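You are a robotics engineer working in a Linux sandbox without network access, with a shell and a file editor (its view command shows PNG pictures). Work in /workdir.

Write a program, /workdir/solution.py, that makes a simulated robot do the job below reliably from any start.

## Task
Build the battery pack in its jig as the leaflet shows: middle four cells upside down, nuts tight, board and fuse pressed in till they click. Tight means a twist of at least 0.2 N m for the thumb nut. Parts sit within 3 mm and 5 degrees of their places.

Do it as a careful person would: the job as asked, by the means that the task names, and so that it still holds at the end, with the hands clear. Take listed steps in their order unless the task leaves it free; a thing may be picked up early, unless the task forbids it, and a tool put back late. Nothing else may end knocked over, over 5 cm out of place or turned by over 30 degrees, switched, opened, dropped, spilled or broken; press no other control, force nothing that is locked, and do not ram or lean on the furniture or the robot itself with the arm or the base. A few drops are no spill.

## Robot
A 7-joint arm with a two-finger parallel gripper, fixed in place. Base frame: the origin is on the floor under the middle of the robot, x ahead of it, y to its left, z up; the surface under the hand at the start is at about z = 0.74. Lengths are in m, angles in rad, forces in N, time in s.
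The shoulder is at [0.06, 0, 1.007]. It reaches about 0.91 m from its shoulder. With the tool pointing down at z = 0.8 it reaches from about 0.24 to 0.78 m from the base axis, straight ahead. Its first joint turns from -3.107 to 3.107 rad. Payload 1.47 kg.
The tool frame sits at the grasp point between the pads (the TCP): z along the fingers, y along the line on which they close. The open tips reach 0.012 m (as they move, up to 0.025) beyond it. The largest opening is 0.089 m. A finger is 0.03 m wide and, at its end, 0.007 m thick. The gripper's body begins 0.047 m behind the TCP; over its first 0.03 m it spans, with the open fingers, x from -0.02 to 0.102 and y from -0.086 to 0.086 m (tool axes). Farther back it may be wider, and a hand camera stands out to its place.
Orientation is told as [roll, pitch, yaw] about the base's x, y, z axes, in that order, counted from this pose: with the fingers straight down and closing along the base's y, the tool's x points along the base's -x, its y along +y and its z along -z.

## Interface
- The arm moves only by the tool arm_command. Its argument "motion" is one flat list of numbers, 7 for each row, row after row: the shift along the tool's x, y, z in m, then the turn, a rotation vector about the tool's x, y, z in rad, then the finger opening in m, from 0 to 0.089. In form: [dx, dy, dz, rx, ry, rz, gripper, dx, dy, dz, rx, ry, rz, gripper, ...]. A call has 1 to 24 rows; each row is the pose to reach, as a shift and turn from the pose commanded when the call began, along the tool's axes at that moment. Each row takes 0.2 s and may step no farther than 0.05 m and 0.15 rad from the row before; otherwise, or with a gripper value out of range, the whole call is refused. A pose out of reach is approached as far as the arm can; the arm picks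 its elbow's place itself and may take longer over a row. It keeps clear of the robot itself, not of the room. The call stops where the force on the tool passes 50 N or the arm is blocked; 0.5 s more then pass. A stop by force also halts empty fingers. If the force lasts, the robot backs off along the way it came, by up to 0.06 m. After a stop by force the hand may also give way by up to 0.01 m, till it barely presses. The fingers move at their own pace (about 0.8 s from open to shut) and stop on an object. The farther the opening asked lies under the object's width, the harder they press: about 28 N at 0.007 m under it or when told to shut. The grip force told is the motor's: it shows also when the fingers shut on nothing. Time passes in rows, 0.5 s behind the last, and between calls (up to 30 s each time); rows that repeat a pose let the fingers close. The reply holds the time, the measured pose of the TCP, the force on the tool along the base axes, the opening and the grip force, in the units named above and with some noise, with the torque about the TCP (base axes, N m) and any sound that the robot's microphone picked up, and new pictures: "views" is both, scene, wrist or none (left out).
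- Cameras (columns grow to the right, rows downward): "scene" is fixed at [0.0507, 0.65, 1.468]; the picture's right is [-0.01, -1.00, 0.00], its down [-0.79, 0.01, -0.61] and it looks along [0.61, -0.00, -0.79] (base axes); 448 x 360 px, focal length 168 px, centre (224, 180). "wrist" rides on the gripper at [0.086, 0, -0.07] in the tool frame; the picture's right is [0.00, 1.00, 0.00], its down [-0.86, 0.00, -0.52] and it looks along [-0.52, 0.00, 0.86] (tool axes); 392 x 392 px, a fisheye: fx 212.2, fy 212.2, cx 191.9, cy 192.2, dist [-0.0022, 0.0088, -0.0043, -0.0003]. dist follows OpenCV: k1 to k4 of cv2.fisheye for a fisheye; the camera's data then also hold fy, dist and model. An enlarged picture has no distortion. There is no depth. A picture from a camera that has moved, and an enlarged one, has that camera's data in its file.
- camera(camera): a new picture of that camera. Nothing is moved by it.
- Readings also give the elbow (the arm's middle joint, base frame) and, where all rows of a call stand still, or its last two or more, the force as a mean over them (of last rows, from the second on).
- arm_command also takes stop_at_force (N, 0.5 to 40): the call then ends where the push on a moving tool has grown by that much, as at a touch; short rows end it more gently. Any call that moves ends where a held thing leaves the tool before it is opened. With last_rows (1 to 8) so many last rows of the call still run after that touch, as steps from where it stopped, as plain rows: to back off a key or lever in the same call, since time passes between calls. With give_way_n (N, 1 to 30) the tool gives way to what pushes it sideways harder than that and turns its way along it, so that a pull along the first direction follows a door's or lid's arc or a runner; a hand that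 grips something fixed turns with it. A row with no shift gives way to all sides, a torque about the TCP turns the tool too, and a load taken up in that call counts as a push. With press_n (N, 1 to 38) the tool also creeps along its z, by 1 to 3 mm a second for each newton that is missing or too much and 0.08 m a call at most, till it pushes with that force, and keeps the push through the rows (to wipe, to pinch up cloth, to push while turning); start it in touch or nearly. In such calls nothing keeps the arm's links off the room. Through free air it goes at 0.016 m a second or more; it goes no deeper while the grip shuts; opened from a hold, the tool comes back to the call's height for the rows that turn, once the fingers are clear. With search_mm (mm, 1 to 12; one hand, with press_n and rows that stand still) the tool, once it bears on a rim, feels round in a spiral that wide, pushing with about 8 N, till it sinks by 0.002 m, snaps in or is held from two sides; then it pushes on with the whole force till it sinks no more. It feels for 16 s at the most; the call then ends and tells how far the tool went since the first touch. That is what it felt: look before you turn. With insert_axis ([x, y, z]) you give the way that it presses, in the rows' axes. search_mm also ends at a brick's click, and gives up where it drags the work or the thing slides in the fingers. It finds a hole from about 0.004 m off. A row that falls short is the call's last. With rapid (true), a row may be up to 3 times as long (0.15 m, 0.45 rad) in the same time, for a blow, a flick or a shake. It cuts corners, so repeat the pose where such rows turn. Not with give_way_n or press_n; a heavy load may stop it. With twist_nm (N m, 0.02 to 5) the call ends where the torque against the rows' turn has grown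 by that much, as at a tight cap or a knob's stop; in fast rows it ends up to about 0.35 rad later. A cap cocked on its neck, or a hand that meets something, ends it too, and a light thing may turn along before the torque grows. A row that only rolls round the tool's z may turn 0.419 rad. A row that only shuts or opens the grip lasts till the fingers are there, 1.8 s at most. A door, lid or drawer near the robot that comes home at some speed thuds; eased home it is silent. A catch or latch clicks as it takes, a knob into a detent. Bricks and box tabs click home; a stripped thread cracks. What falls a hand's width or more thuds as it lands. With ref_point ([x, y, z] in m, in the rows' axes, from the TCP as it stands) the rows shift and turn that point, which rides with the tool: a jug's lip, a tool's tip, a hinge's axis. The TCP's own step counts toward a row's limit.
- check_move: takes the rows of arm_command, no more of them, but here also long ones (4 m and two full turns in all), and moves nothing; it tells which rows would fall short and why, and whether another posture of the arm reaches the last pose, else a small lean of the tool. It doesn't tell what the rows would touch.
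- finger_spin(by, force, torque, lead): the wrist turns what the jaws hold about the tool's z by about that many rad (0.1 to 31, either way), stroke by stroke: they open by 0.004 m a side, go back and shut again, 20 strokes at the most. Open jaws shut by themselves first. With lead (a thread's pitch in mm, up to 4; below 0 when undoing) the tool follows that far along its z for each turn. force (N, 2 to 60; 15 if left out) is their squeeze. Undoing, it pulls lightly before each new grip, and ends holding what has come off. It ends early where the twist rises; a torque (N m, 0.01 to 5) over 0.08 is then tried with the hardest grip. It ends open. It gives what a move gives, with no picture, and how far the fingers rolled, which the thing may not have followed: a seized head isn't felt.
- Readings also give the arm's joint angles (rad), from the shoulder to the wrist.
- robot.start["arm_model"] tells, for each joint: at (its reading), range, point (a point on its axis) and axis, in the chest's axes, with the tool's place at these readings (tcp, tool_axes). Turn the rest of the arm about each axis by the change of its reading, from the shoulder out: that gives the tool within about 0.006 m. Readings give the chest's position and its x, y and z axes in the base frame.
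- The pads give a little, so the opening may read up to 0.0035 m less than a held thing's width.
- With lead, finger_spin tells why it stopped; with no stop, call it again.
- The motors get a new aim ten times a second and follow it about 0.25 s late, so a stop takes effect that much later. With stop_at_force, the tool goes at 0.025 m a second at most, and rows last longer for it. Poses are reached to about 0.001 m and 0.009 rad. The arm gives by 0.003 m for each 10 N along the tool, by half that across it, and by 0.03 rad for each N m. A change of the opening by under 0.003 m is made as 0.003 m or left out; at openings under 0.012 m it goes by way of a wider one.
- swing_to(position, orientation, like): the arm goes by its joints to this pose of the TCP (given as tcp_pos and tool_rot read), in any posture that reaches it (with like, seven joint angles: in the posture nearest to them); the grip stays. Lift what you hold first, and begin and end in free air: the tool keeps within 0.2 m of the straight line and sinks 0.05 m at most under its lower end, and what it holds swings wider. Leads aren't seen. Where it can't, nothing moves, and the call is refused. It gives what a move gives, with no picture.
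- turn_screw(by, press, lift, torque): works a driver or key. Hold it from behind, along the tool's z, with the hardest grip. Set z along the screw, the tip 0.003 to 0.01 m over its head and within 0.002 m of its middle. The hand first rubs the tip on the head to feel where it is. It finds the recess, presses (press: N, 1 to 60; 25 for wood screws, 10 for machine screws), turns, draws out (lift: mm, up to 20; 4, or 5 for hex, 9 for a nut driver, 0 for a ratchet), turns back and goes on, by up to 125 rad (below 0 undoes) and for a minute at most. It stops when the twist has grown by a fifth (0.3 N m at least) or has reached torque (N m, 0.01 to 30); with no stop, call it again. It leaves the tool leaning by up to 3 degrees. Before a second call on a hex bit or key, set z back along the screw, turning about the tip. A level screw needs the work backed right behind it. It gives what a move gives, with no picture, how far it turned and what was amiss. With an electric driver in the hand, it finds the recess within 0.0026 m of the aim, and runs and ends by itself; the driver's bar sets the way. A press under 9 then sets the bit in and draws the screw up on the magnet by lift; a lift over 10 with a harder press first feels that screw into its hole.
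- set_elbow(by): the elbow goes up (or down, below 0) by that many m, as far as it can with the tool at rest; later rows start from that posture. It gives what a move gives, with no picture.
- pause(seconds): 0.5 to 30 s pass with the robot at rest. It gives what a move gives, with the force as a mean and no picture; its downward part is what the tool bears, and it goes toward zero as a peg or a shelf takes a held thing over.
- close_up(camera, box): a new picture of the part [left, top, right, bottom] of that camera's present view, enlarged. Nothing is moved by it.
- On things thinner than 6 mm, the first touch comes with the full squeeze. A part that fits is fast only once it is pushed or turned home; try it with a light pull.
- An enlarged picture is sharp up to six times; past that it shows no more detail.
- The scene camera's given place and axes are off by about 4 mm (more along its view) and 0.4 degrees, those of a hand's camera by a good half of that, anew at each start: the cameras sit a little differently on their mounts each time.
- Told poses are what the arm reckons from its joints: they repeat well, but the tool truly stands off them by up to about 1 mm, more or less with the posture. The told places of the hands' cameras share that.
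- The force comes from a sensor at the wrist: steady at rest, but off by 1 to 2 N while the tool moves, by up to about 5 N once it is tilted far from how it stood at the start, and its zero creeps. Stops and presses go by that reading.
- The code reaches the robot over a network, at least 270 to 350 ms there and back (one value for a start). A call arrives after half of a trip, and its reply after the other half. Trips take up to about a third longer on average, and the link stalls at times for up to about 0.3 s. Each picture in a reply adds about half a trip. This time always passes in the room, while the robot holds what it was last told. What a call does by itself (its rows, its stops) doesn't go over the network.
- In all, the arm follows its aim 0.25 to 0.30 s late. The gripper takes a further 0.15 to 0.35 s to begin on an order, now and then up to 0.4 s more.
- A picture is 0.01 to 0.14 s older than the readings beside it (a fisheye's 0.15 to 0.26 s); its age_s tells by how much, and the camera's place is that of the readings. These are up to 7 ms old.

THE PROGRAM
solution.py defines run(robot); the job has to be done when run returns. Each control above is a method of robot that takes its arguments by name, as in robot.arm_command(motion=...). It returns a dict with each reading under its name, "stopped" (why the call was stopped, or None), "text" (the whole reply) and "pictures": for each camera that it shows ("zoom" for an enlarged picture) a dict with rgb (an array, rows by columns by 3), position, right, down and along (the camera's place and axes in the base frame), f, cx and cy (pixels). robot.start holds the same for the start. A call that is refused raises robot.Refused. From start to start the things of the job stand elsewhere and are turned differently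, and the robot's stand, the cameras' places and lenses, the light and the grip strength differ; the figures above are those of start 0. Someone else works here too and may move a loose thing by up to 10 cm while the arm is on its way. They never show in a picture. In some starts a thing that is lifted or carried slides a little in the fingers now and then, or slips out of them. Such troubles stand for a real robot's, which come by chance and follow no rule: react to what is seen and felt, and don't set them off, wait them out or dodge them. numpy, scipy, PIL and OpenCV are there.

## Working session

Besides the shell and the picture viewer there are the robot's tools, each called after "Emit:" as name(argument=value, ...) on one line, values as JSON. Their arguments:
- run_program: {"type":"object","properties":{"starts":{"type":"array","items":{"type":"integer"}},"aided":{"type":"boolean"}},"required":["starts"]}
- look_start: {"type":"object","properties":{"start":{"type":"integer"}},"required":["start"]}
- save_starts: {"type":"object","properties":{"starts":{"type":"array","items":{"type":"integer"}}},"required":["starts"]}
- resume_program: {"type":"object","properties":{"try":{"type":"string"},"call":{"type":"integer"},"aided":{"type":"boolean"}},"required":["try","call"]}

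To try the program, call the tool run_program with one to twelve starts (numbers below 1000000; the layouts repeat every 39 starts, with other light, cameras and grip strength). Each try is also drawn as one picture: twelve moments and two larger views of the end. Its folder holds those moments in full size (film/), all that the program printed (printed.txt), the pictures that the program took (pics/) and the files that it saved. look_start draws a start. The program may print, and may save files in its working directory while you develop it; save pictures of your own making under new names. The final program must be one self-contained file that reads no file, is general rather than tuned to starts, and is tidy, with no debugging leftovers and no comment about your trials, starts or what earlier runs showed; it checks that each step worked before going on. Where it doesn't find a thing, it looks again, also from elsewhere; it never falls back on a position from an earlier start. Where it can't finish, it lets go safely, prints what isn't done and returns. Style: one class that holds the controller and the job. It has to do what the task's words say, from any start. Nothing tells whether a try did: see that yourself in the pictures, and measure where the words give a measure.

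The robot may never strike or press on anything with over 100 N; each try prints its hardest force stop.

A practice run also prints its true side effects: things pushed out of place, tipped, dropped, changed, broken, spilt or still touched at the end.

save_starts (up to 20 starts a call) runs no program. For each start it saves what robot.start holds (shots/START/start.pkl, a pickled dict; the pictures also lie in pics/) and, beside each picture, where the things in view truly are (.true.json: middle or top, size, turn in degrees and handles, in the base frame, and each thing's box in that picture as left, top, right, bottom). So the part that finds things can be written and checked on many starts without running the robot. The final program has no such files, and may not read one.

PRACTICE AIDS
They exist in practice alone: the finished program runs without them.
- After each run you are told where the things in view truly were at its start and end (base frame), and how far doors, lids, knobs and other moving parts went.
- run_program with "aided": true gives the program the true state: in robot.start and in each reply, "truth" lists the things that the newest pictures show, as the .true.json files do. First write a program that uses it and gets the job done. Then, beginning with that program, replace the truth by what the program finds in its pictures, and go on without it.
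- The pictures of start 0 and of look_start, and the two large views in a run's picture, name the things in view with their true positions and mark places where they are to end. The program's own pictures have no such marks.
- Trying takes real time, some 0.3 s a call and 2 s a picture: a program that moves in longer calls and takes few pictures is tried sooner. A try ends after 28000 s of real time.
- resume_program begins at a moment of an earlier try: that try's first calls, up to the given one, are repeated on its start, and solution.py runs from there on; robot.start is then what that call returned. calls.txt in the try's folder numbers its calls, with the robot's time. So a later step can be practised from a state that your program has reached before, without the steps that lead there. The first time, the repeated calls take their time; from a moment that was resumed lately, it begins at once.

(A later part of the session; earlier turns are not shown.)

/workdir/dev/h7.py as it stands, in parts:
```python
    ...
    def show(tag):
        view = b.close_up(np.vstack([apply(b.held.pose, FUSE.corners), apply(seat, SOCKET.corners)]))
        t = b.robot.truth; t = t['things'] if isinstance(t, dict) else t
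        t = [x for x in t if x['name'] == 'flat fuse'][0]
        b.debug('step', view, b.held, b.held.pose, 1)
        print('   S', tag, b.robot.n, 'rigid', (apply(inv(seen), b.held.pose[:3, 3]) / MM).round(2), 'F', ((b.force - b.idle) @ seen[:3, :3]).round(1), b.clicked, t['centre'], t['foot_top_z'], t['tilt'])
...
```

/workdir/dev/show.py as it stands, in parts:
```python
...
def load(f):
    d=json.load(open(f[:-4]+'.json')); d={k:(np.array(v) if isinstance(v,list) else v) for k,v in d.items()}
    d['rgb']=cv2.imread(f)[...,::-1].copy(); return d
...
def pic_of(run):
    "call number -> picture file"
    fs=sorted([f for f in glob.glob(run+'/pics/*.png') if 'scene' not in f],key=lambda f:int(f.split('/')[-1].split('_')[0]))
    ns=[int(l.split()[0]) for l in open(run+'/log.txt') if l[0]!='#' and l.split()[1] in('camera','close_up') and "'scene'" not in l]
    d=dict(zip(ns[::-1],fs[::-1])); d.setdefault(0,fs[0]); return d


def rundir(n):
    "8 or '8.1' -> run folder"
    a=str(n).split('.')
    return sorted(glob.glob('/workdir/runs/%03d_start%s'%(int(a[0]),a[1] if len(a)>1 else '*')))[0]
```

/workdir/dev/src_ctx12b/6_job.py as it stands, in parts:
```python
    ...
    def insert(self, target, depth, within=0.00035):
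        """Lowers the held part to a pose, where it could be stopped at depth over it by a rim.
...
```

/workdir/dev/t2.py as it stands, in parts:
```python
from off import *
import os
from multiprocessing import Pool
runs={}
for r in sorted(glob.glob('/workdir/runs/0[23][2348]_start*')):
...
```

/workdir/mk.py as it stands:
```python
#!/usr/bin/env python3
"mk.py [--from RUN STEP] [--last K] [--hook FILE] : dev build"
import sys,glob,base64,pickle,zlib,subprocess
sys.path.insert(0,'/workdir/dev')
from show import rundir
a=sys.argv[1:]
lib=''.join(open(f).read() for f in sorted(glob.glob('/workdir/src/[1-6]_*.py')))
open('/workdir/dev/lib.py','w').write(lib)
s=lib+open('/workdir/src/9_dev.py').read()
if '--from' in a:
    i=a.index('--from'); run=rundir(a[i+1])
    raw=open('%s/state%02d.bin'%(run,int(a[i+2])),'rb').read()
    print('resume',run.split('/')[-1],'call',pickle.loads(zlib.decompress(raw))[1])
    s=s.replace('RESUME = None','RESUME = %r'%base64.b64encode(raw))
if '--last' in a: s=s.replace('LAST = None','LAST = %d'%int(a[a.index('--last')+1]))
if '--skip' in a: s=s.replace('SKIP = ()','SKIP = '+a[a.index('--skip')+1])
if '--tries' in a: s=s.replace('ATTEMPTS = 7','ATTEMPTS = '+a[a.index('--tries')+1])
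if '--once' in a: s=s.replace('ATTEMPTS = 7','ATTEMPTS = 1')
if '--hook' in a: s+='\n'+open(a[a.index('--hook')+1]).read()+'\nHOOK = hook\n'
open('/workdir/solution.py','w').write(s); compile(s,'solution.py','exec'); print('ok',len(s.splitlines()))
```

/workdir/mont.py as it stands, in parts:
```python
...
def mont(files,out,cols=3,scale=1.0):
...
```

Emit:
run_program(starts=[20,21,22,23,24,25,26,27,28,29])

```text
start 20: the program ran to its end; ended at 1603 s after 707 calls; force stops 0; side effects: none; picture: runs/045_start20/film.png
truly, at the start (base frame, m): round cell middle [0.074, 0.611, 0.779], turned -85.0 degrees; round cell middle [0.115, 0.6, 0.779], turned -38.0 degrees; round cell middle [0.155, 0.589, 0.779], turned 9.0 degrees; round cell middle [0.196, 0.578, 0.779], turned -84.0 degrees; round cell middle [0.085, 0.652, 0.779], turned -37.0 degrees; round cell middle [0.126, 0.641, 0.779], turned 10.0 degrees; round cell middle [0.166, 0.629, 0.779], turned -83.0 degrees; round cell middle [0.207, 0.618, 0.779], turned -36.0 degrees; round cell middle [0.097, 0.692, 0.779], turned 11.0 degrees; round cell middle [0.137, 0.681, 0.779], turned -82.0 degrees; round cell middle [0.177, 0.67, 0.779], turned -35.0 degrees; round cell middle [0.38, 0.508, 0.775], turned -63.0 degrees; upper cell holder middle [0.448, 0.039, 0.747], turned -47.0 degrees; long copper strip middle [0.215, 0.418, 0.75], turned 148.0 degrees; short copper strip middle [0.284, 0.314, 0.75], turned -14.0 degrees; clamp lid middle [0.443, 0.174, 0.76], turned -48.0 degrees
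truly, at the end (base frame, m): upper cell holder middle [0.362, 0.417, 0.819], turned -45.0 degrees; short copper strip middle [0.398, 0.382, 0.834], turned -46.0 degrees; clamp lid middle [0.362, 0.418, 0.829], turned -45.0 degrees; thumb nut middle [0.429, 0.349, 0.839], turned -91.0 degrees; thumb nut middle [0.294, 0.485, 0.839], turned 32.0 degrees; fused circuit board middle [0.37, 0.409, 0.841], turned -45.0 degrees; flat fuse middle [0.483, 0.332, 0.746], turned -30.0 degrees; lower cell holder middle [0.361, 0.417, 0.794], turned -45.0 degrees; lid rest middle [0.463, 0.152, 0.749], turned -48.0 degrees; leaflet middle [0.585, 0.575, 0.873], turned -50.0 degrees
fuse: the fingers didn't close on the tumbled fuse
fuse: the fingers didn't close on the tumbled fuse
fuse: the fingers didn't close on the tumbled fuse
fuse: the fingers didn't close on the tumbled fuse
fuse: the fingers didn't close on the tumbled fuse
fuse: the fingers didn't close on the tumbled fuse
fuse: the fingers didn't close on the tumbled fuse
Not done: fuse

start 21: the program ran to its end; ended at 1389 s after 612 calls; force stops 0; side effects: none; picture: runs/045_start21/film.png
truly, at the start (base frame, m): round cell middle [0.212, 0.57, 0.779], turned -112.0 degrees; round cell middle [0.243, 0.541, 0.779], turned -65.0 degrees; round cell middle [0.274, 0.513, 0.779], turned -18.0 degrees; round cell middle [0.305, 0.485, 0.779], turned -111.0 degrees; round cell middle [0.24, 0.601, 0.779], turned -64.0 degrees; round cell middle [0.271, 0.572, 0.779], turned -17.0 degrees; round cell middle [0.302, 0.544, 0.779], turned -110.0 degrees; round cell middle [0.333, 0.516, 0.779], turned -63.0 degrees; round cell middle [0.499, 0.662, 0.775], turned -118.0 degrees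; round cell middle [0.299, 0.604, 0.779], turned -109.0 degrees; round cell middle [0.33, 0.575, 0.779], turned -62.0 degrees; round cell middle [0.361, 0.547, 0.779], turned -15.0 degrees; upper cell holder middle [0.64, 0.045, 0.747], turned -48.0 degrees; long copper strip middle [0.449, 0.325, 0.75], turned -136.0 degrees; short copper strip middle [0.552, 0.194, 0.75], turned 120.0 degrees; clamp lid middle [0.737, 0.106, 0.76], turned -45.0 degrees
truly, at the end (base frame, m): upper cell holder middle [0.538, 0.383, 0.819], turned -45.0 degrees; long copper strip middle [0.52, 0.4, 0.834], turned 135.0 degrees; short copper strip middle [0.573, 0.347, 0.834], turned 135.0 degrees; clamp lid middle [0.538, 0.382, 0.829], turned -45.0 degrees; thumb nut middle [0.605, 0.315, 0.839], turned 167.0 degrees; thumb nut middle [0.47, 0.451, 0.839], turned -62.0 degrees; fused circuit board middle [0.546, 0.373, 0.841], turned -45.0 degrees; flat fuse middle [0.558, 0.362, 0.849], turned -45.0 degrees; lower cell holder middle [0.537, 0.383, 0.794], turned -45.0 degrees; leaflet middle [0.766, 0.559, 0.873], turned -45.0 degrees; lid rest middle [0.758, 0.084, 0.749], turned -45.0 degrees; twelve-well cell stand middle [0.287, 0.559, 0.751], turned -42.0 degrees
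second nut: the fingers met something on their way down to the thumb nut
second nut: the fingers met something on their way down to the thumb nut
second nut: the fingers met something on their way down to the thumb nut
The pack is built.

start 22: the program ran to its end; ended at 1919 s after 950 calls; force stops 0; side effects: none; picture: runs/045_start22/film.png
truly, at the start (base frame, m): round cell middle [0.189, 0.543, 0.779], turned -119.0 degrees; round cell middle [0.217, 0.511, 0.779], turned -72.0 degrees; round cell middle [0.244, 0.48, 0.779], turned -25.0 degrees; round cell middle [0.272, 0.448, 0.779], turned -118.0 degrees; round cell middle [0.221, 0.571, 0.779], turned -71.0 degrees; round cell middle [0.248, 0.539, 0.779], turned -24.0 degrees; round cell middle [0.276, 0.507, 0.779], turned -117.0 degrees; round cell middle [0.304, 0.476, 0.779], turned -70.0 degrees; round cell middle [0.253, 0.598, 0.779], turned -23.0 degrees; round cell middle [0.28, 0.566, 0.779], turned -116.0 degrees; round cell middle [0.308, 0.535, 0.779], turned -69.0 degrees; round cell middle [0.335, 0.503, 0.779], turned -22.0 degrees; upper cell holder middle [0.489, 0.035, 0.747], turned -44.0 degrees; long copper strip middle [0.336, 0.293, 0.75], turned -126.0 degrees; short copper strip middle [0.259, 0.23, 0.75], turned -135.0 degrees; clamp lid middle [0.567, 0.12, 0.76], turned -36.0 degrees
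truly, at the end (base frame, m): round cell middle [0.467, 0.295, 0.789], turned -116.0 degrees; round cell middle [0.413, 0.347, 0.789], turned -33.0 degrees; round cell middle [0.449, 0.312, 0.789], turned -73.0 degrees; round cell middle [0.396, 0.365, 0.789], turned -121.0 degrees; round cell middle [0.485, 0.312, 0.789], turned -38.0 degrees; round cell middle [0.431, 0.33, 0.789], turned -10.0 degrees; round cell middle [0.378, 0.383, 0.789], turned -22.0 degrees; upper cell holder middle [0.432, 0.347, 0.819], turned -45.0 degrees; short copper strip middle [0.467, 0.313, 0.834], turned 135.0 degrees; clamp lid middle [0.432, 0.347, 0.829], turned -45.0 degrees; thumb nut middle [0.499, 0.279, 0.839], turned -69.0 degrees; thumb nut middle [0.363, 0.415, 0.839], turned 23.0 degrees; fused circuit board middle [0.441, 0.338, 0.841], turned -45.0 degrees; flat fuse middle [0.445, 0.336, 0.847], turned -43.0 degrees
cell 7: the lying cell doesn't sit in the fingers as it should
fuse: the fuse hasn't stayed in its place
fuse: the fuse hasn't stayed in its place
fuse: no fuse is to be seen
fuse: no fuse is to be seen
fuse: no fuse is to be seen
fuse: no fuse is to be seen
fuse: no fuse is to be seen
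Not done: fuse

start 23: the program ran to its end; ended at 1387 s after 597 calls; force stops 0; side effects: none; picture: runs/045_start23/film.png
truly, at the start (base frame, m): round cell middle [0.079, 0.623, 0.779], turned -133.0 degrees; round cell middle [0.098, 0.586, 0.779], turned -86.0 degrees; round cell middle [0.117, 0.549, 0.779], turned -39.0 degrees; round cell middle [0.136, 0.511, 0.779], turned -132.0 degrees; round cell middle [0.116, 0.643, 0.779], turned -85.0 degrees; round cell middle [0.135, 0.605, 0.779], turned -38.0 degrees; round cell middle [0.155, 0.568, 0.779], turned -131.0 degrees; round cell middle [0.174, 0.531, 0.779], turned -84.0 degrees; round cell middle [0.317, 0.599, 0.775], turned -175.0 degrees; round cell middle [0.173, 0.624, 0.779], turned -130.0 degrees; round cell middle [0.192, 0.587, 0.779], turned -83.0 degrees; round cell middle [0.211, 0.55, 0.779], turned -36.0 degrees; upper cell holder middle [0.48, 0.049, 0.747], turned -48.0 degrees; long copper strip middle [0.287, 0.277, 0.75], turned 179.0 degrees; short copper strip middle [0.513, 0.373, 0.75], turned -132.0 degrees; clamp lid middle [0.561, 0.13, 0.76], turned -39.0 degrees
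truly, at the end (base frame, m): upper cell holder middle [0.397, 0.382, 0.819], turned -45.0 degrees; long copper strip middle [0.379, 0.401, 0.834], turned -45.0 degrees; short copper strip middle [0.432, 0.347, 0.834], turned 135.0 degrees; clamp lid middle [0.396, 0.382, 0.829], turned -45.0 degrees; thumb nut middle [0.464, 0.314, 0.839], turned -103.0 degrees; thumb nut middle [0.328, 0.45, 0.839], turned 101.0 degrees; fused circuit board middle [0.405, 0.374, 0.841], turned -45.0 degrees; flat fuse middle [0.416, 0.362, 0.849], turned -45.0 degrees; lower cell holder middle [0.396, 0.382, 0.794], turned -45.0 degrees; leaflet middle [0.605, 0.546, 0.873], turned -50.0 degrees; lid rest middle [0.585, 0.112, 0.749], turned -39.0 degrees; twelve-well cell stand middle [0.145, 0.587, 0.751], turned -63.0 degrees
The pack is built.

start 24: the program ran to its end; ended at 769 s after 408 calls; force stops 0; side effects: none; picture: runs/045_start24/film.png
truly, at the start (base frame, m): round cell middle [0.11, 0.615, 0.779], turned -124.0 degrees; round cell middle [0.135, 0.581, 0.779], turned -77.0 degrees; round cell middle [0.16, 0.547, 0.779], turned -30.0 degrees; round cell middle [0.185, 0.514, 0.779], turned -123.0 degrees; round cell middle [0.144, 0.64, 0.779], turned -76.0 degrees; round cell middle [0.169, 0.606, 0.779], turned -29.0 degrees; round cell middle [0.194, 0.572, 0.779], turned -122.0 degrees; round cell middle [0.219, 0.539, 0.779], turned -75.0 degrees; round cell middle [0.178, 0.665, 0.779], turned -28.0 degrees; round cell middle [0.203, 0.631, 0.779], turned -121.0 degrees; round cell middle [0.228, 0.597, 0.779], turned -74.0 degrees; round cell middle [0.228, 0.421, 0.775], turned -68.0 degrees; upper cell holder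 middle [0.486, 0.06, 0.747], turned 129.0 degrees; long copper strip middle [0.296, 0.273, 0.75], turned -55.0 degrees; short copper strip middle [0.35, 0.163, 0.75], turned 109.0 degrees; clamp lid middle [0.557, 0.17, 0.76], turned -45.0 degrees
truly, at the end (base frame, m): round cell middle [0.45, 0.347, 0.789], turned -124.0 degrees; round cell middle [0.432, 0.364, 0.789], turned 43.0 degrees; round cell middle [0.379, 0.382, 0.789], turned -80.0 degrees; round cell middle [0.379, 0.418, 0.789], turned -111.0 degrees; round cell middle [0.414, 0.347, 0.789], turned 145.0 degrees; round cell middle [0.396, 0.364, 0.789], turned -67.0 degrees; round cell middle [0.396, 0.4, 0.789], turned 120.0 degrees; round cell middle [0.344, 0.418, 0.789], turned -103.0 degrees; round cell middle [0.506, 0.349, 0.751], turned 42.0 degrees; round cell middle [0.414, 0.382, 0.789], turned 34.0 degrees; round cell middle [0.361, 0.4, 0.789], turned -65.0 degrees; round cell middle [0.361, 0.435, 0.789], turned -99.0 degrees; upper cell holder middle [0.486, 0.06, 0.747], turned 129.0 degrees; long copper strip middle [0.296, 0.273, 0.75], turned -55.0 degrees; short copper strip middle [0.35, 0.163, 0.75], turned 109.0 degrees; clamp lid middle [0.557, 0.17, 0.76], turned -45.0 degrees
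cell 10: the cell slipped out of the fingers
cell 10: there is no room to take the lying cell
cell 12: there is no room to take the lying cell
cell 12: there is no room to take the lying cell
cell 12: there is no room to take the lying cell
cell 12: there is no room to take the lying cell
cell 12: there is no room to take the lying cell
cell 12: there is no room to take the lying cell
cell 12: there is no room to take the lying cell
Not done: cell 12, upper cell holder, long strip, short strip, lid, first nut, second nut, tightening the first nut again, circuit board, fuse

start 25: the program ran to its end; ended at 1328 s after 575 calls; force stops 0; side effects: none; picture: runs/045_start25/film.png
truly, at the start (base frame, m): round cell middle [0.16, 0.703, 0.779], turned -145.0 degrees; round cell middle [0.171, 0.662, 0.779], turned -98.0 degrees; round cell middle [0.182, 0.622, 0.779], turned -51.0 degrees; round cell middle [0.193, 0.581, 0.779], turned -144.0 degrees; round cell middle [0.201, 0.714, 0.779], turned -97.0 degrees; round cell middle [0.212, 0.673, 0.779], turned -50.0 degrees; round cell middle [0.222, 0.632, 0.779], turned -143.0 degrees; round cell middle [0.233, 0.592, 0.779], turned -96.0 degrees; round cell middle [0.241, 0.724, 0.779], turned -49.0 degrees; round cell middle [0.252, 0.684, 0.779], turned -142.0 degrees; round cell middle [0.263, 0.643, 0.779], turned -95.0 degrees; round cell middle [0.274, 0.603, 0.779], turned -48.0 degrees; upper cell holder middle [0.495, 0.18, 0.747], turned -33.0 degrees; long copper strip middle [0.298, 0.465, 0.75], turned -148.0 degrees; short copper strip middle [0.663, 0.381, 0.75], turned 67.0 degrees; clamp lid middle [0.599, 0.295, 0.76], turned -41.0 degrees
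truly, at the end (base frame, m): upper cell holder middle [0.431, 0.488, 0.819], turned -45.0 degrees; long copper strip middle [0.413, 0.506, 0.834], turned 134.0 degrees; short copper strip middle [0.468, 0.453, 0.834], turned 135.0 degrees; clamp lid middle [0.431, 0.489, 0.829], turned -45.0 degrees; thumb nut middle [0.364, 0.556, 0.839], turned 23.0 degrees; thumb nut middle [0.499, 0.42, 0.839], turned 91.0 degrees; fused circuit board middle [0.44, 0.48, 0.841], turned -45.0 degrees; flat fuse middle [0.451, 0.469, 0.849], turned -46.0 degrees; lower cell holder middle [0.431, 0.488, 0.794], turned -45.0 degrees; leaflet middle [0.643, 0.68, 0.873], turned -34.0 degrees; lid rest middle [0.622, 0.275, 0.749], turned -41.0 degrees; twelve-well cell stand middle [0.217, 0.653, 0.751], turned -75.0 degrees
The pack is built.

start 26: the program ran to its end; ended at 1344 s after 576 calls; force stops 0; side effects: none; picture: runs/045_start26/film.png
truly, at the start (base frame, m): round cell middle [0.113, 0.648, 0.779], turned -115.0 degrees; round cell middle [0.143, 0.618, 0.779], turned -68.0 degrees; round cell middle [0.173, 0.588, 0.779], turned -21.0 degrees; round cell middle [0.202, 0.559, 0.779], turned -114.0 degrees; round cell middle [0.143, 0.677, 0.779], turned -67.0 degrees; round cell middle [0.173, 0.648, 0.779], turned -20.0 degrees; round cell middle [0.202, 0.618, 0.779], turned -113.0 degrees; round cell middle [0.232, 0.588, 0.779], turned -66.0 degrees; round cell middle [0.283, 0.767, 0.775], turned -47.0 degrees; round cell middle [0.202, 0.677, 0.779], turned -112.0 degrees; round cell middle [0.232, 0.648, 0.779], turned -65.0 degrees; round cell middle [0.346, 0.655, 0.775], turned -159.0 degrees; upper cell holder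 middle [0.621, 0.024, 0.747], turned -81.0 degrees; long copper strip middle [0.282, 0.375, 0.75], turned 155.0 degrees; short copper strip middle [0.481, 0.536, 0.75], turned -5.0 degrees; clamp lid middle [0.427, 0.235, 0.76], turned -19.0 degrees
truly, at the end (base frame, m): upper cell holder middle [0.397, 0.452, 0.819], turned -45.0 degrees; long copper strip middle [0.379, 0.47, 0.834], turned -45.0 degrees; short copper strip middle [0.433, 0.417, 0.834], turned 135.0 degrees; clamp lid middle [0.396, 0.453, 0.829], turned -45.0 degrees; thumb nut middle [0.329, 0.52, 0.839], turned 70.0 degrees; thumb nut middle [0.465, 0.385, 0.839], turned -34.0 degrees; fused circuit board middle [0.405, 0.444, 0.841], turned -45.0 degrees; flat fuse middle [0.417, 0.433, 0.849], turned -45.0 degrees; lower cell holder middle [0.397, 0.453, 0.794], turned -45.0 degrees; lid rest middle [0.455, 0.225, 0.749], turned -19.0 degrees; leaflet middle [0.565, 0.698, 0.873], turned -39.0 degrees; twelve-well cell stand middle [0.187, 0.633, 0.751], turned -45.0 degrees
cell 1: the lying cell doesn't look like one from near by
The pack is built.

start 27: the program ran to its end; ended at 1821 s after 850 calls; force stops 0; side effects: none; picture: runs/045_start27/film.png
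truly, at the start (base frame, m): round cell middle [0.104, 0.627, 0.779], turned -119.0 degrees; round cell middle [0.132, 0.595, 0.779], turned -72.0 degrees; round cell middle [0.159, 0.563, 0.779], turned -25.0 degrees; round cell middle [0.186, 0.531, 0.779], turned -118.0 degrees; round cell middle [0.136, 0.654, 0.779], turned -71.0 degrees; round cell middle [0.164, 0.623, 0.779], turned -24.0 degrees; round cell middle [0.191, 0.591, 0.779], turned -117.0 degrees; round cell middle [0.218, 0.559, 0.779], turned -70.0 degrees; round cell middle [0.168, 0.682, 0.779], turned -23.0 degrees; round cell middle [0.196, 0.65, 0.779], turned -116.0 degrees; round cell middle [0.223, 0.618, 0.779], turned -69.0 degrees; round cell middle [0.25, 0.586, 0.779], turned -22.0 degrees; upper cell holder middle [0.482, 0.116, 0.747], turned -46.0 degrees; long copper strip middle [0.333, 0.333, 0.75], turned 157.0 degrees; short copper strip middle [0.404, 0.56, 0.75], turned 177.0 degrees; clamp lid middle [0.545, 0.208, 0.76], turned -38.0 degrees
truly, at the end (base frame, m): round cell middle [0.431, 0.4, 0.789], turned -125.0 degrees; round cell middle [0.378, 0.454, 0.789], turned -79.0 degrees; round cell middle [0.449, 0.418, 0.789], turned -75.0 degrees; round cell middle [0.395, 0.436, 0.789], turned -80.0 degrees; round cell middle [0.343, 0.489, 0.789], turned -167.0 degrees; round cell middle [0.413, 0.418, 0.789], turned -25.0 degrees; round cell middle [0.36, 0.471, 0.789], turned 40.0 degrees; upper cell holder middle [0.396, 0.453, 0.819], turned -45.0 degrees; long copper strip middle [0.377, 0.472, 0.834], turned -45.0 degrees; short copper strip middle [0.43, 0.418, 0.834], turned 135.0 degrees; clamp lid middle [0.396, 0.454, 0.829], turned -45.0 degrees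; thumb nut middle [0.464, 0.385, 0.839], turned -110.0 degrees; thumb nut middle [0.328, 0.521, 0.839], turned 10.0 degrees; fused circuit board middle [0.405, 0.445, 0.841], turned -45.0 degrees; flat fuse middle [0.425, 0.426, 0.847], turned 135.0 degrees; lid rest middle [0.568, 0.19, 0.749], turned -38.0 degrees
cell 2: the cell slipped out of the fingers
fuse: the fuse hasn't stayed in its place
fuse: no fuse is to be seen
fuse: no fuse is to be seen
fuse: no fuse is to be seen
fuse: no fuse is to be seen
fuse: no fuse is to be seen
fuse: no fuse is to be seen
Not done: fuse

start 28: the program ran to its end; ended at 1388 s after 612 calls; force stops 0; side effects: none; picture: runs/045_start28/film.png
truly, at the start (base frame, m): round cell middle [0.157, 0.642, 0.779], turned -114.0 degrees; round cell middle [0.187, 0.614, 0.779], turned -67.0 degrees; round cell middle [0.218, 0.585, 0.779], turned -20.0 degrees; round cell middle [0.248, 0.556, 0.779], turned -113.0 degrees; round cell middle [0.186, 0.673, 0.779], turned -66.0 degrees; round cell middle [0.216, 0.644, 0.779], turned -19.0 degrees; round cell middle [0.247, 0.615, 0.779], turned -112.0 degrees; round cell middle [0.277, 0.586, 0.779], turned -65.0 degrees; round cell middle [0.352, 0.705, 0.775], turned -140.0 degrees; round cell middle [0.245, 0.674, 0.779], turned -111.0 degrees; round cell middle [0.275, 0.646, 0.779], turned -64.0 degrees; round cell middle [0.306, 0.617, 0.779], turned -17.0 degrees; upper cell holder middle [0.564, 0.139, 0.747], turned -56.0 degrees; long copper strip middle [0.336, 0.376, 0.75], turned -158.0 degrees; short copper strip middle [0.413, 0.274, 0.75], turned -132.0 degrees; clamp lid middle [0.644, 0.193, 0.76], turned -45.0 degrees
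truly, at the end (base frame, m): upper cell holder middle [0.467, 0.453, 0.819], turned -45.0 degrees; long copper strip middle [0.45, 0.471, 0.834], turned -45.0 degrees; short copper strip middle [0.502, 0.418, 0.834], turned 135.0 degrees; clamp lid middle [0.467, 0.454, 0.829], turned -45.0 degrees; thumb nut middle [0.399, 0.521, 0.839], turned 39.0 degrees; thumb nut middle [0.535, 0.385, 0.839], turned -36.0 degrees; fused circuit board middle [0.476, 0.445, 0.841], turned -45.0 degrees; flat fuse middle [0.488, 0.434, 0.85], turned -46.0 degrees; lower cell holder middle [0.467, 0.453, 0.794], turned -45.0 degrees; leaflet middle [0.597, 0.656, 0.873], turned -47.0 degrees; lid rest middle [0.665, 0.172, 0.749], turned -45.0 degrees; twelve-well cell stand middle [0.231, 0.63, 0.751], turned -44.0 degrees
long strip: the fingers didn't close on the long copper strip
The pack is built.

start 29: the program ran to its end; ended at 1614 s after 738 calls; force stops 0; side effects: none; picture: runs/045_start29/film.png
truly, at the start (base frame, m): round cell middle [0.084, 0.578, 0.779], turned -103.0 degrees; round cell middle [0.119, 0.556, 0.779], turned -56.0 degrees; round cell middle [0.154, 0.533, 0.779], turned -9.0 degrees; round cell middle [0.19, 0.51, 0.779], turned -102.0 degrees; round cell middle [0.106, 0.614, 0.779], turned -55.0 degrees; round cell middle [0.142, 0.591, 0.779], turned -8.0 degrees; round cell middle [0.177, 0.569, 0.779], turned -101.0 degrees; round cell middle [0.212, 0.546, 0.779], turned -54.0 degrees; round cell middle [0.318, 0.764, 0.775], turned -113.0 degrees; round cell middle [0.164, 0.627, 0.779], turned -100.0 degrees; round cell middle [0.2, 0.604, 0.779], turned -53.0 degrees; round cell middle [0.235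, 0.581, 0.779], turned -6.0 degrees; upper cell holder middle [0.468, 0.092, 0.747], turned -50.0 degrees; long copper strip middle [0.248, 0.427, 0.75], turned -41.0 degrees; short copper strip middle [0.223, 0.331, 0.75], turned 117.0 degrees; clamp lid middle [0.501, 0.197, 0.76], turned -48.0 degrees
truly, at the end (base frame, m): upper cell holder middle [0.361, 0.417, 0.819], turned -45.0 degrees; long copper strip middle [0.343, 0.434, 0.834], turned 135.0 degrees; short copper strip middle [0.395, 0.381, 0.834], turned -45.0 degrees; clamp lid middle [0.36, 0.417, 0.829], turned -45.0 degrees; thumb nut middle [0.292, 0.485, 0.839], turned 22.0 degrees; thumb nut middle [0.428, 0.349, 0.839], turned -114.0 degrees; fused circuit board middle [0.369, 0.408, 0.841], turned -45.0 degrees; flat fuse middle [0.38, 0.396, 0.849], turned -45.0 degrees; lower cell holder middle [0.36, 0.417, 0.794], turned -45.0 degrees; leaflet middle [0.54, 0.577, 0.873], turned -45.0 degrees; lid rest middle [0.521, 0.175, 0.749], turned -48.0 degrees; twelve-well cell stand middle [0.159, 0.58, 0.751], turned -33.0 degrees
cell 1: there is no clear way to a pose
cell 1: there is no clear way to a pose
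cell 3: the cell slipped out of the fingers
cell 4: the cell slipped out of the fingers
cell 8: the cell slipped out of the fingers
cell 8: the lying cell slipped out of the fingers
short strip: the short copper strip slipped out of the fingers
The pack is built.
```

```bash
cd /workdir; d=runs/045_start27; ls $d | head; ls $d/pics | wc -l; head -3 $d/calls.txt | cut -c1-300; grep -n finger_spin $d/calls.txt | tail -2 | cut -c1-100; sed -n 545,640p $d/calls.txt | cut -c1-110 | awk '{printf "%s | ", $0} NR%3==0{print ""}'
```

```text
calls.txt
film
film.png
pics
printed.txt
solution.py
492
1 4.6 s swing_to
2 4.9 s camera
3 10.4 s swing_to
508:508 1283.8 s finger_spin
514:514 1305.5 s finger_spin
545 1348.7 s arm_command | 546 1349.8 s arm_command | 547 1350.9 s arm_command | 
548 1352.0 s arm_command | 549 1353.1 s arm_command | 550 1354.4 s arm_command | 
551 1356.3 s arm_command | 552 1357.6 s arm_command | 553 1358.9 s arm_command | 
554 1359.3 s close_up | 555 1359.8 s close_up | 556 1365.0 s swing_to | 
557 1366.5 s arm_command | 558 1366.9 s camera | 559 1367.8 s close_up | 
560 1369.9 s arm_command | 561 1373.1 s arm_command | 562 1374.8 s arm_command | 
563 1376.5 s arm_command | 564 1378.4 s arm_command | 565 1380.9 s swing_to | 
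566 1382.6 s arm_command | 567 1383.0 s camera | 568 1383.8 s close_up | 
569 1385.2 s arm_command | 570 1389.7 s arm_command | 571 1391.3 s arm_command | 
572 1392.6 s arm_command | 573 1394.3 s arm_command | 574 1400.1 s swing_to | 
575 1401.6 s arm_command | 576 1401.9 s camera | 577 1402.8 s close_up | 
578 1404.9 s arm_command | 579 1408.0 s arm_command | 580 1409.5 s arm_command | 
581 1411.2 s arm_command | 582 1412.9 s arm_command | 583 1415.0 s swing_to | 
584 1417.0 s swing_to | 585 1418.1 s arm_command | 586 1418.4 s close_up | 
587 1419.0 s close_up | 588 1421.3 s arm_command | 589 1423.2 s arm_command | 
590 1424.3 s arm_command | 591 1425.4 s arm_command | 592 1426.5 s arm_command | 
593 1427.6 s arm_command | 594 1428.7 s arm_command | 595 1429.8 s arm_command | 
596 1430.9 s arm_command | 597 1431.3 s close_up | 598 1433.5 s arm_command | 
599 1435.6 s arm_command | 600 1437.7 s arm_command | 601 1438.8 s arm_command | 
602 1439.9 s arm_command | 603 1441.0 s arm_command | 604 1442.1 s arm_command | 
605 1443.2 s arm_command | 606 1444.4 s arm_command | 607 1445.5 s arm_command | 
608 1446.6 s arm_command | 609 1447.7 s arm_command | 610 1448.8 s arm_command | 
611 1449.8 s arm_command | 612 1450.9 s arm_command | 613 1452.0 s arm_command | 
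614 1453.1 s arm_command | 615 1454.2 s arm_command | 616 1455.3 s arm_command | 
617 1456.4 s arm_command | 618 1457.5 s arm_command | 619 1458.6 s arm_command | 
620 1459.7 s arm_command | 621 1460.8 s arm_command | 622 1461.9 s arm_command | 
623 1463.8 s arm_command | 624 1465.2 s arm_command | 625 1466.3 s arm_command | 
626 1467.5 s arm_command | 627 1467.9 s close_up | 628 1470.4 s swing_to | 
629 1470.8 s close_up | 630 1472.7 s arm_command | 631 1473.1 s camera | 
632 1475.2 s arm_command | 633 1478.4 s swing_to | 634 1478.7 s camera | 
635 1481.9 s swing_to | 636 1482.2 s camera | 637 1485.0 s swing_to | 
638 1485.4 s camera | 639 1487.9 s swing_to | 640 1488.3 s camera | 
```

```bash
cd /workdir; python3 - <<'E'
s=open('dev/show.py').read()
s=s.replace("""    ns=[int(l.split()[0]) for l in open(run+'/log.txt')""","""    import os
    if not os.path.exists(run+'/log.txt'): ns=[int(l.split()[0]) for l in open(run+'/calls.txt') if l.split()[-1] in('camera','close_up')]
    else: ns=[int(l.split()[0]) for l in open(run+'/log.txt')""")
open('dev/show.py','w').write(s)
E
cat ov.py; ./ov.py 45.27 4 1.2 p577 p586 p587 p597 p627 p629 p631 p634
```

```text
#!/usr/bin/env python3
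"ov.py RUN cols scale n... : overlays (dNNNN) or pictures (pNNN) by call number"
import sys,glob,cv2; sys.path.insert(0,'/workdir/dev')
from show import grid
from show import pic_of,rundir
run=rundir(sys.argv[1]); fs=[]
for a in sys.argv[4:]:
    if a[0]=='p': fs+=[pic_of(run)[int(a[1:])]]
    elif a.isdigit(): fs+=sorted(glob.glob('%s/d%04d_*.jpg'%(run,int(a))))
    else: fs+=sorted(glob.glob('%s/d*_%s_*.jpg'%(run,a)))
ims=[cv2.resize(cv2.imread(f),(784,784),interpolation=cv2.INTER_CUBIC)[...,::-1] for f in fs]
grid(ims,'/workdir/pics/a.png',int(sys.argv[2]),float(sys.argv[3]),[f.split('/')[-1][:-4] for f in fs])
```

View /workdir/pics/a.png

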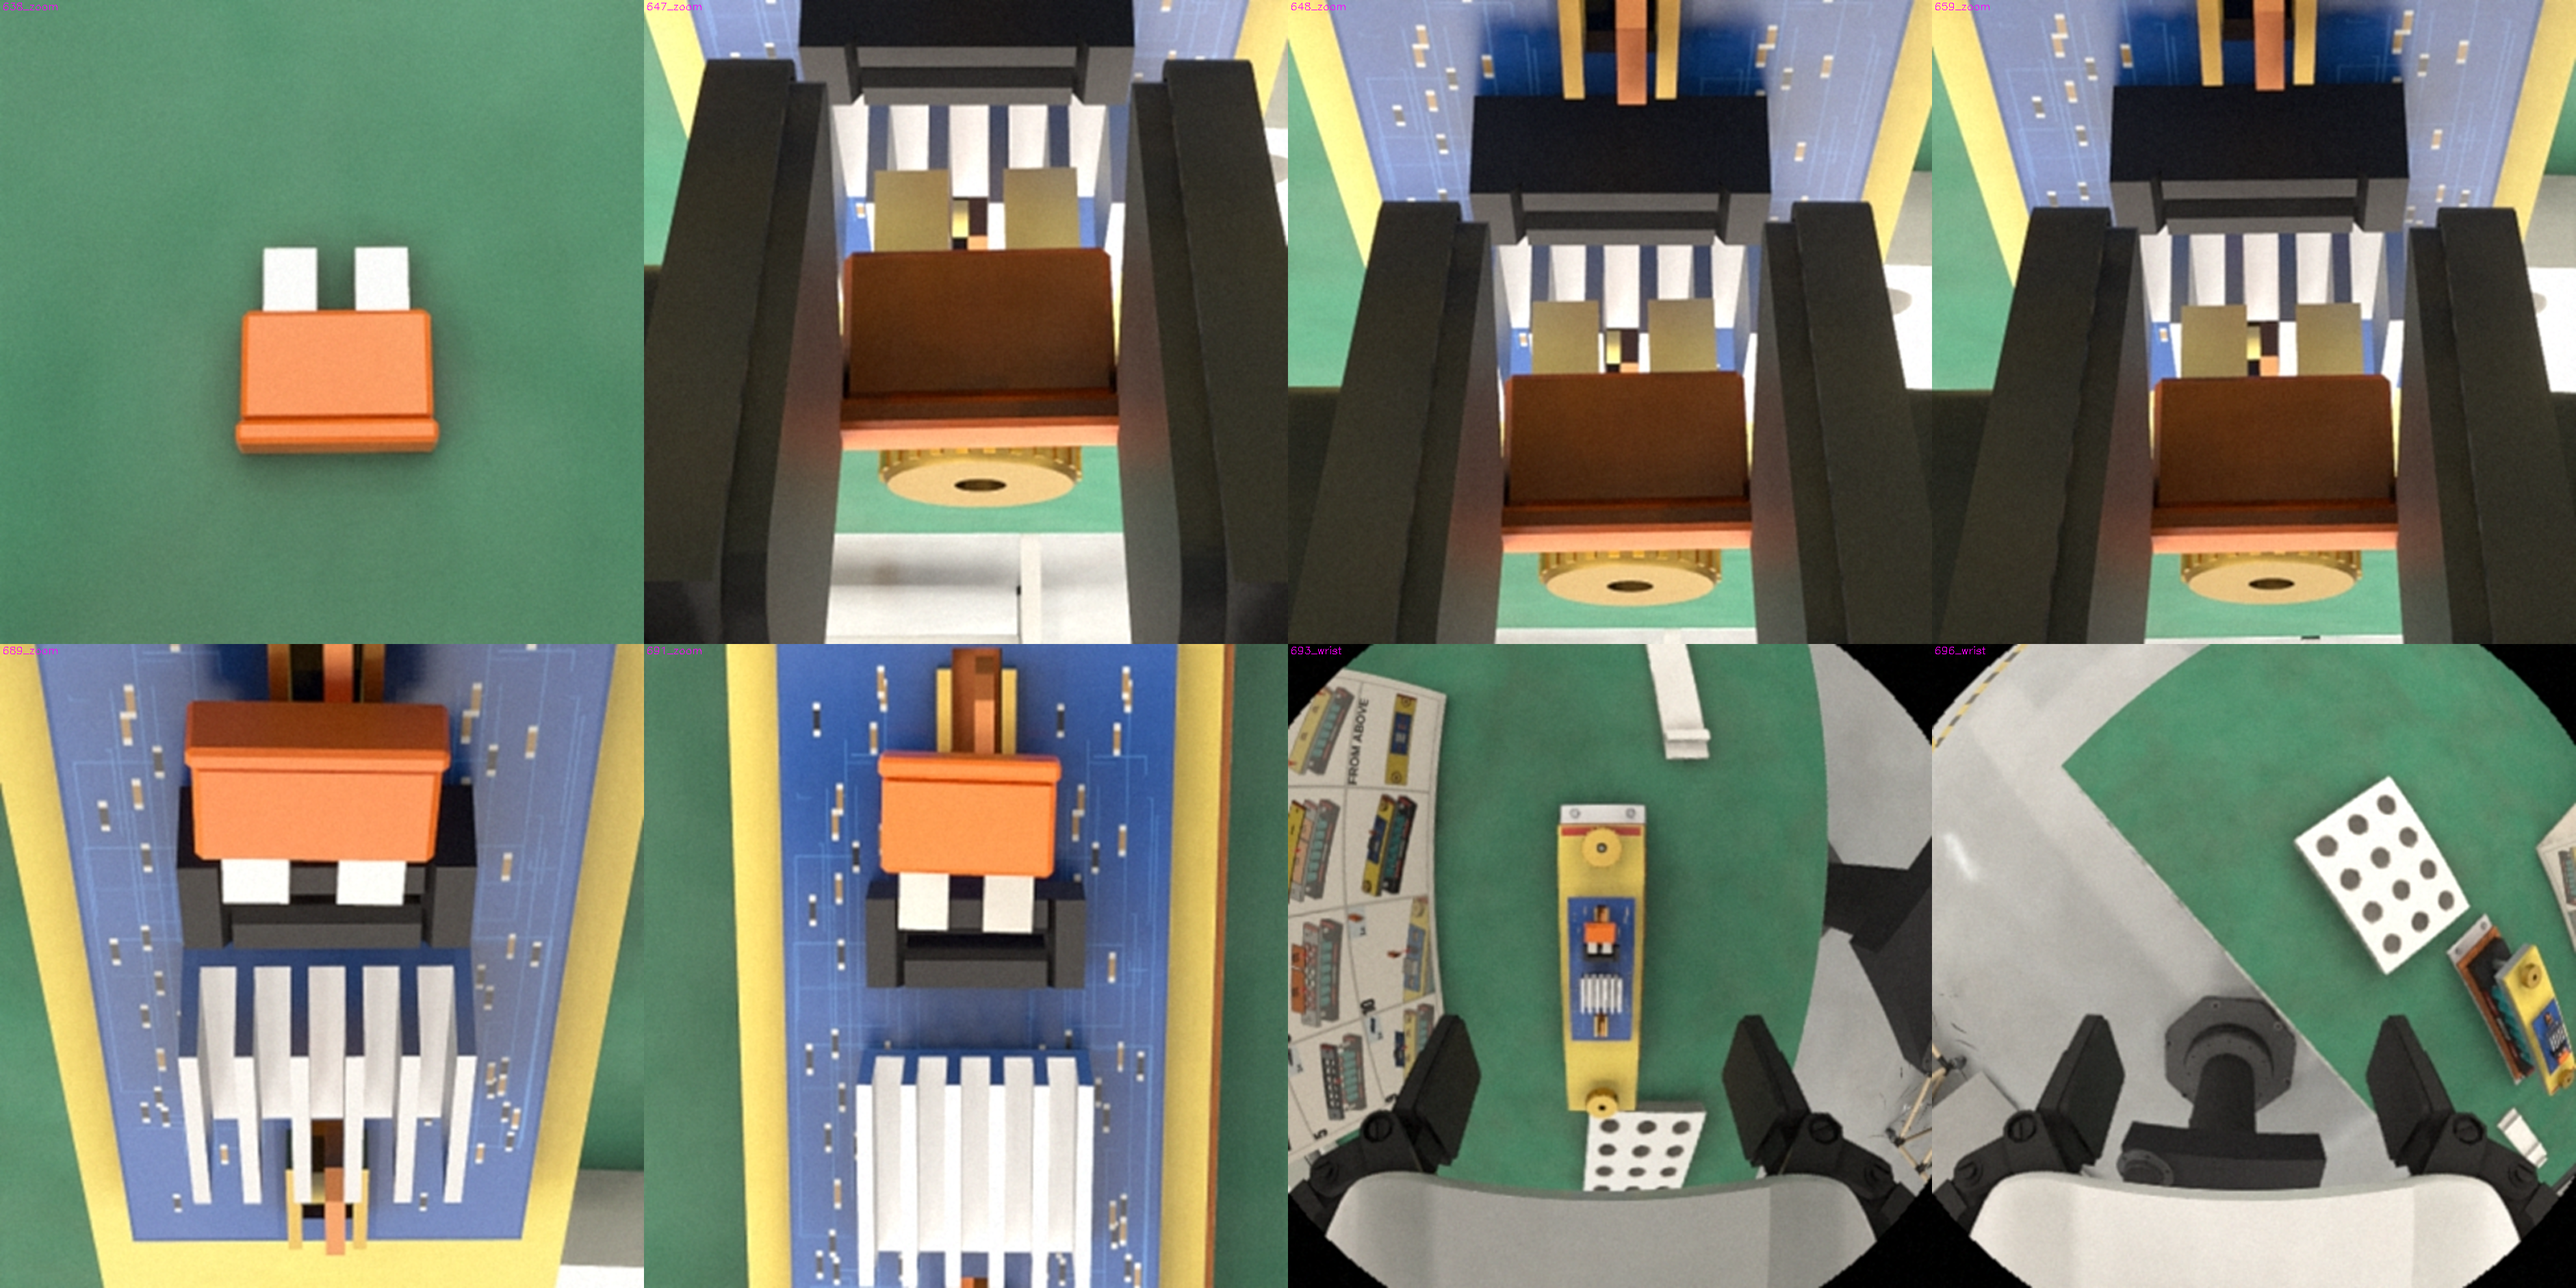

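```bash
cd /workdir; cat > cl.sh <<'E'
#!/bin/bash
# cl.sh RUNDIR FROM TO : compact calls
awk -v a=$2 -v b=$3 '$1>=a && $1<=b {n=$4; if(n=="arm_command"){c++} else {if(c)printf "(%d arm) ",c; c=0; printf "%s:%s ",$1,substr(n,1,5)}} END{print ""}' runs/$1/calls.txt
E
chmod +x cl.sh; grep -n finger_spin runs/045_start22/calls.txt | tail -1; ./cl.sh 045_start22 550 745;  grep -n finger_spin runs/045_start20/calls.txt | tail -1; ./cl.sh 045_start20 510 640
```

```text
548:548 1317.4 s finger_spin
550:close 551:swing (1 arm) 553:camer 554:close (1 arm) 556:close (1 arm) 558:swing (1 arm) 560:close (1 arm) 562:swing (1 arm) 564:close (1 arm) 566:swing (1 arm) 568:camer 569:close (1 arm) 571:close (1 arm) 573:swing (1 arm) 575:close (1 arm) 577:swing (1 arm) 579:close (1 arm) 581:swing (1 arm) 583:camer 584:close (1 arm) 586:swing (1 arm) 588:camer 589:close (5 arm) 595:swing (1 arm) 597:close (32 arm) 630:close 631:close 632:swing (1 arm) 634:camer 635:close (5 arm) 641:swing (1 arm) 643:camer 644:close (5 arm) 650:swing (1 arm) 652:camer 653:close (5 arm) 659:swing 660:swing (1 arm) 662:close (1 arm) 664:close 665:close (28 arm) 694:close 695:swing 696:close (1 arm) 698:camer (1 arm) 700:swing 701:camer 702:swing 703:camer 704:swing 705:camer 706:swing 707:camer 708:swing 709:camer 710:swing (1 arm) 712:camer 713:close (5 arm) 719:swing 720:swing (1 arm) 722:close 723:close 
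512:512 1245.6 s finger_spin
(2 arm) 512:finge (1 arm) 514:close 515:swing (1 arm) 517:camer 518:close (1 arm) 520:swing (1 arm) 522:camer 523:close (5 arm) 529:swing (1 arm) 531:close (17 arm) 549:close 550:close 551:swing (1 arm) 553:close (1 arm) 555:swing (1 arm) 557:close (1 arm) 559:swing (1 arm) 561:close (1 arm) 563:swing (8 arm) 572:camer 573:swing (1 arm) 575:close (1 arm) 577:swing (1 arm) 579:close (1 arm) 581:swing (1 arm) 583:close (1 arm) 585:swing (8 arm) 594:camer 595:swing (1 arm) 597:close (1 arm) 599:swing (1 arm) 601:close (1 arm) 603:swing (1 arm) 605:close (1 arm) 607:swing (8 arm) 616:camer 617:swing (1 arm) 619:close (1 arm) 621:swing (1 arm) 623:close (1 arm) 625:swing (1 arm) 627:close (1 arm) 629:swing (8 arm) 638:camer 639:swing 
```

```bash
cd /workdir; ./cl.sh 045_start22 722 790; python3 - <<'E'
import sys; sys.path.insert(0,'dev')
from off import *
P=pic_of(rundir('45.22')); ns=[662,664,665,694,696,713,722,723]+[n for n in sorted(P) if n>723][:2]
ims=[load(P[n])['rgb'] for n in ns]; lab=list(ns)
P=pic_of(rundir('45.20')); ns=[553,557,561,572,575]
ims+=[load(P[n])['rgb'] for n in ns]; lab+=ns
mont(ims,'/workdir/pics/a.png',5,1.0,lab)
E
```

```text
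722:close 723:close (26 arm) 750:close 751:swing 752:close (1 arm) 754:camer (1 arm) 756:swing 757:camer 758:swing 759:camer 760:swing 761:camer 762:swing 763:camer 764:swing 765:camer (1 arm) 767:swing 768:camer 769:swing 770:camer 771:swing 772:camer 773:swing 774:camer 775:swing 776:camer 777:swing 778:camer 779:swing 780:camer 781:swing 782:camer 783:swing 784:camer 785:swing 786:camer 787:swing 788:camer 789:swing 790:camer 
```

View /workdir/pics/a.png

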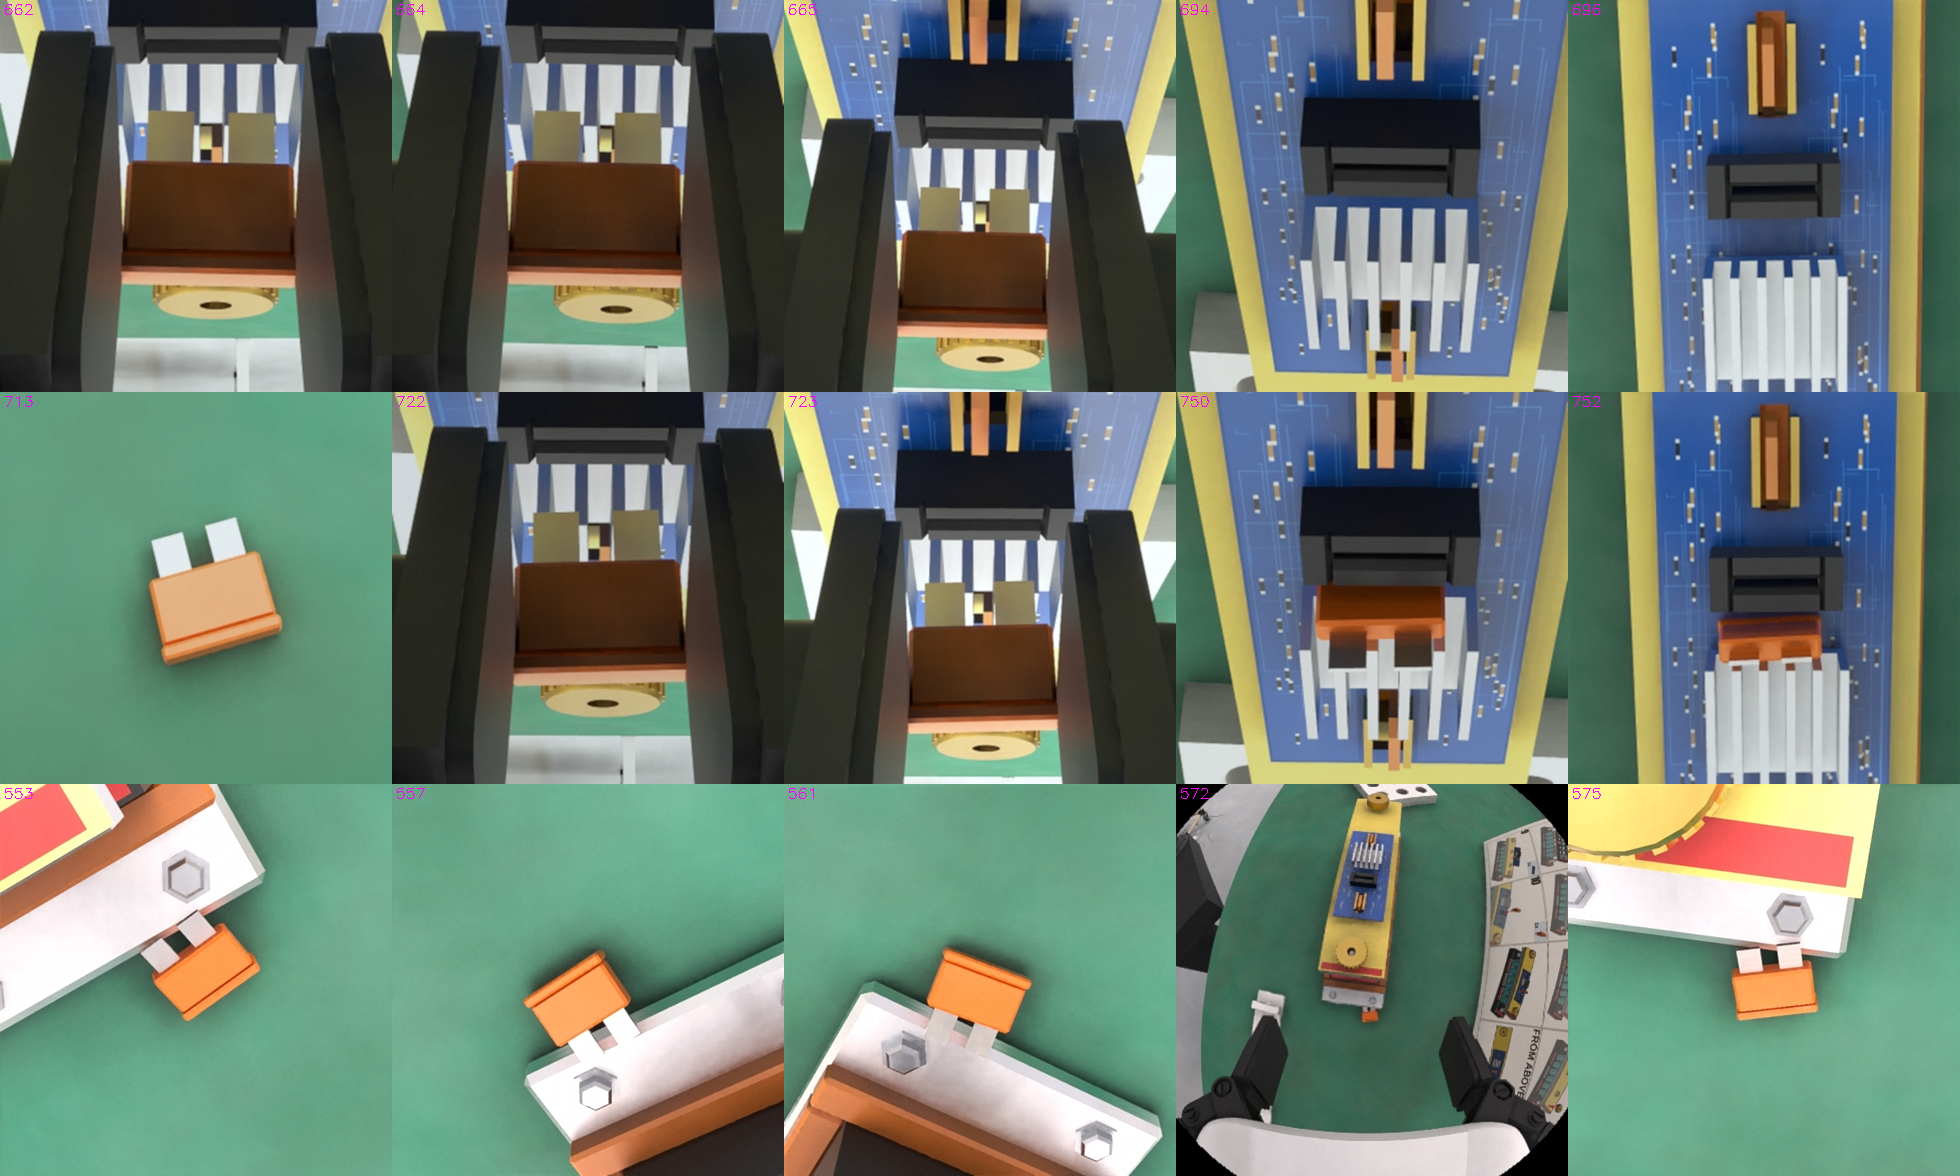

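```bash
cd /workdir; ./mk.py --tries 3
```

```text
ok 2170
```

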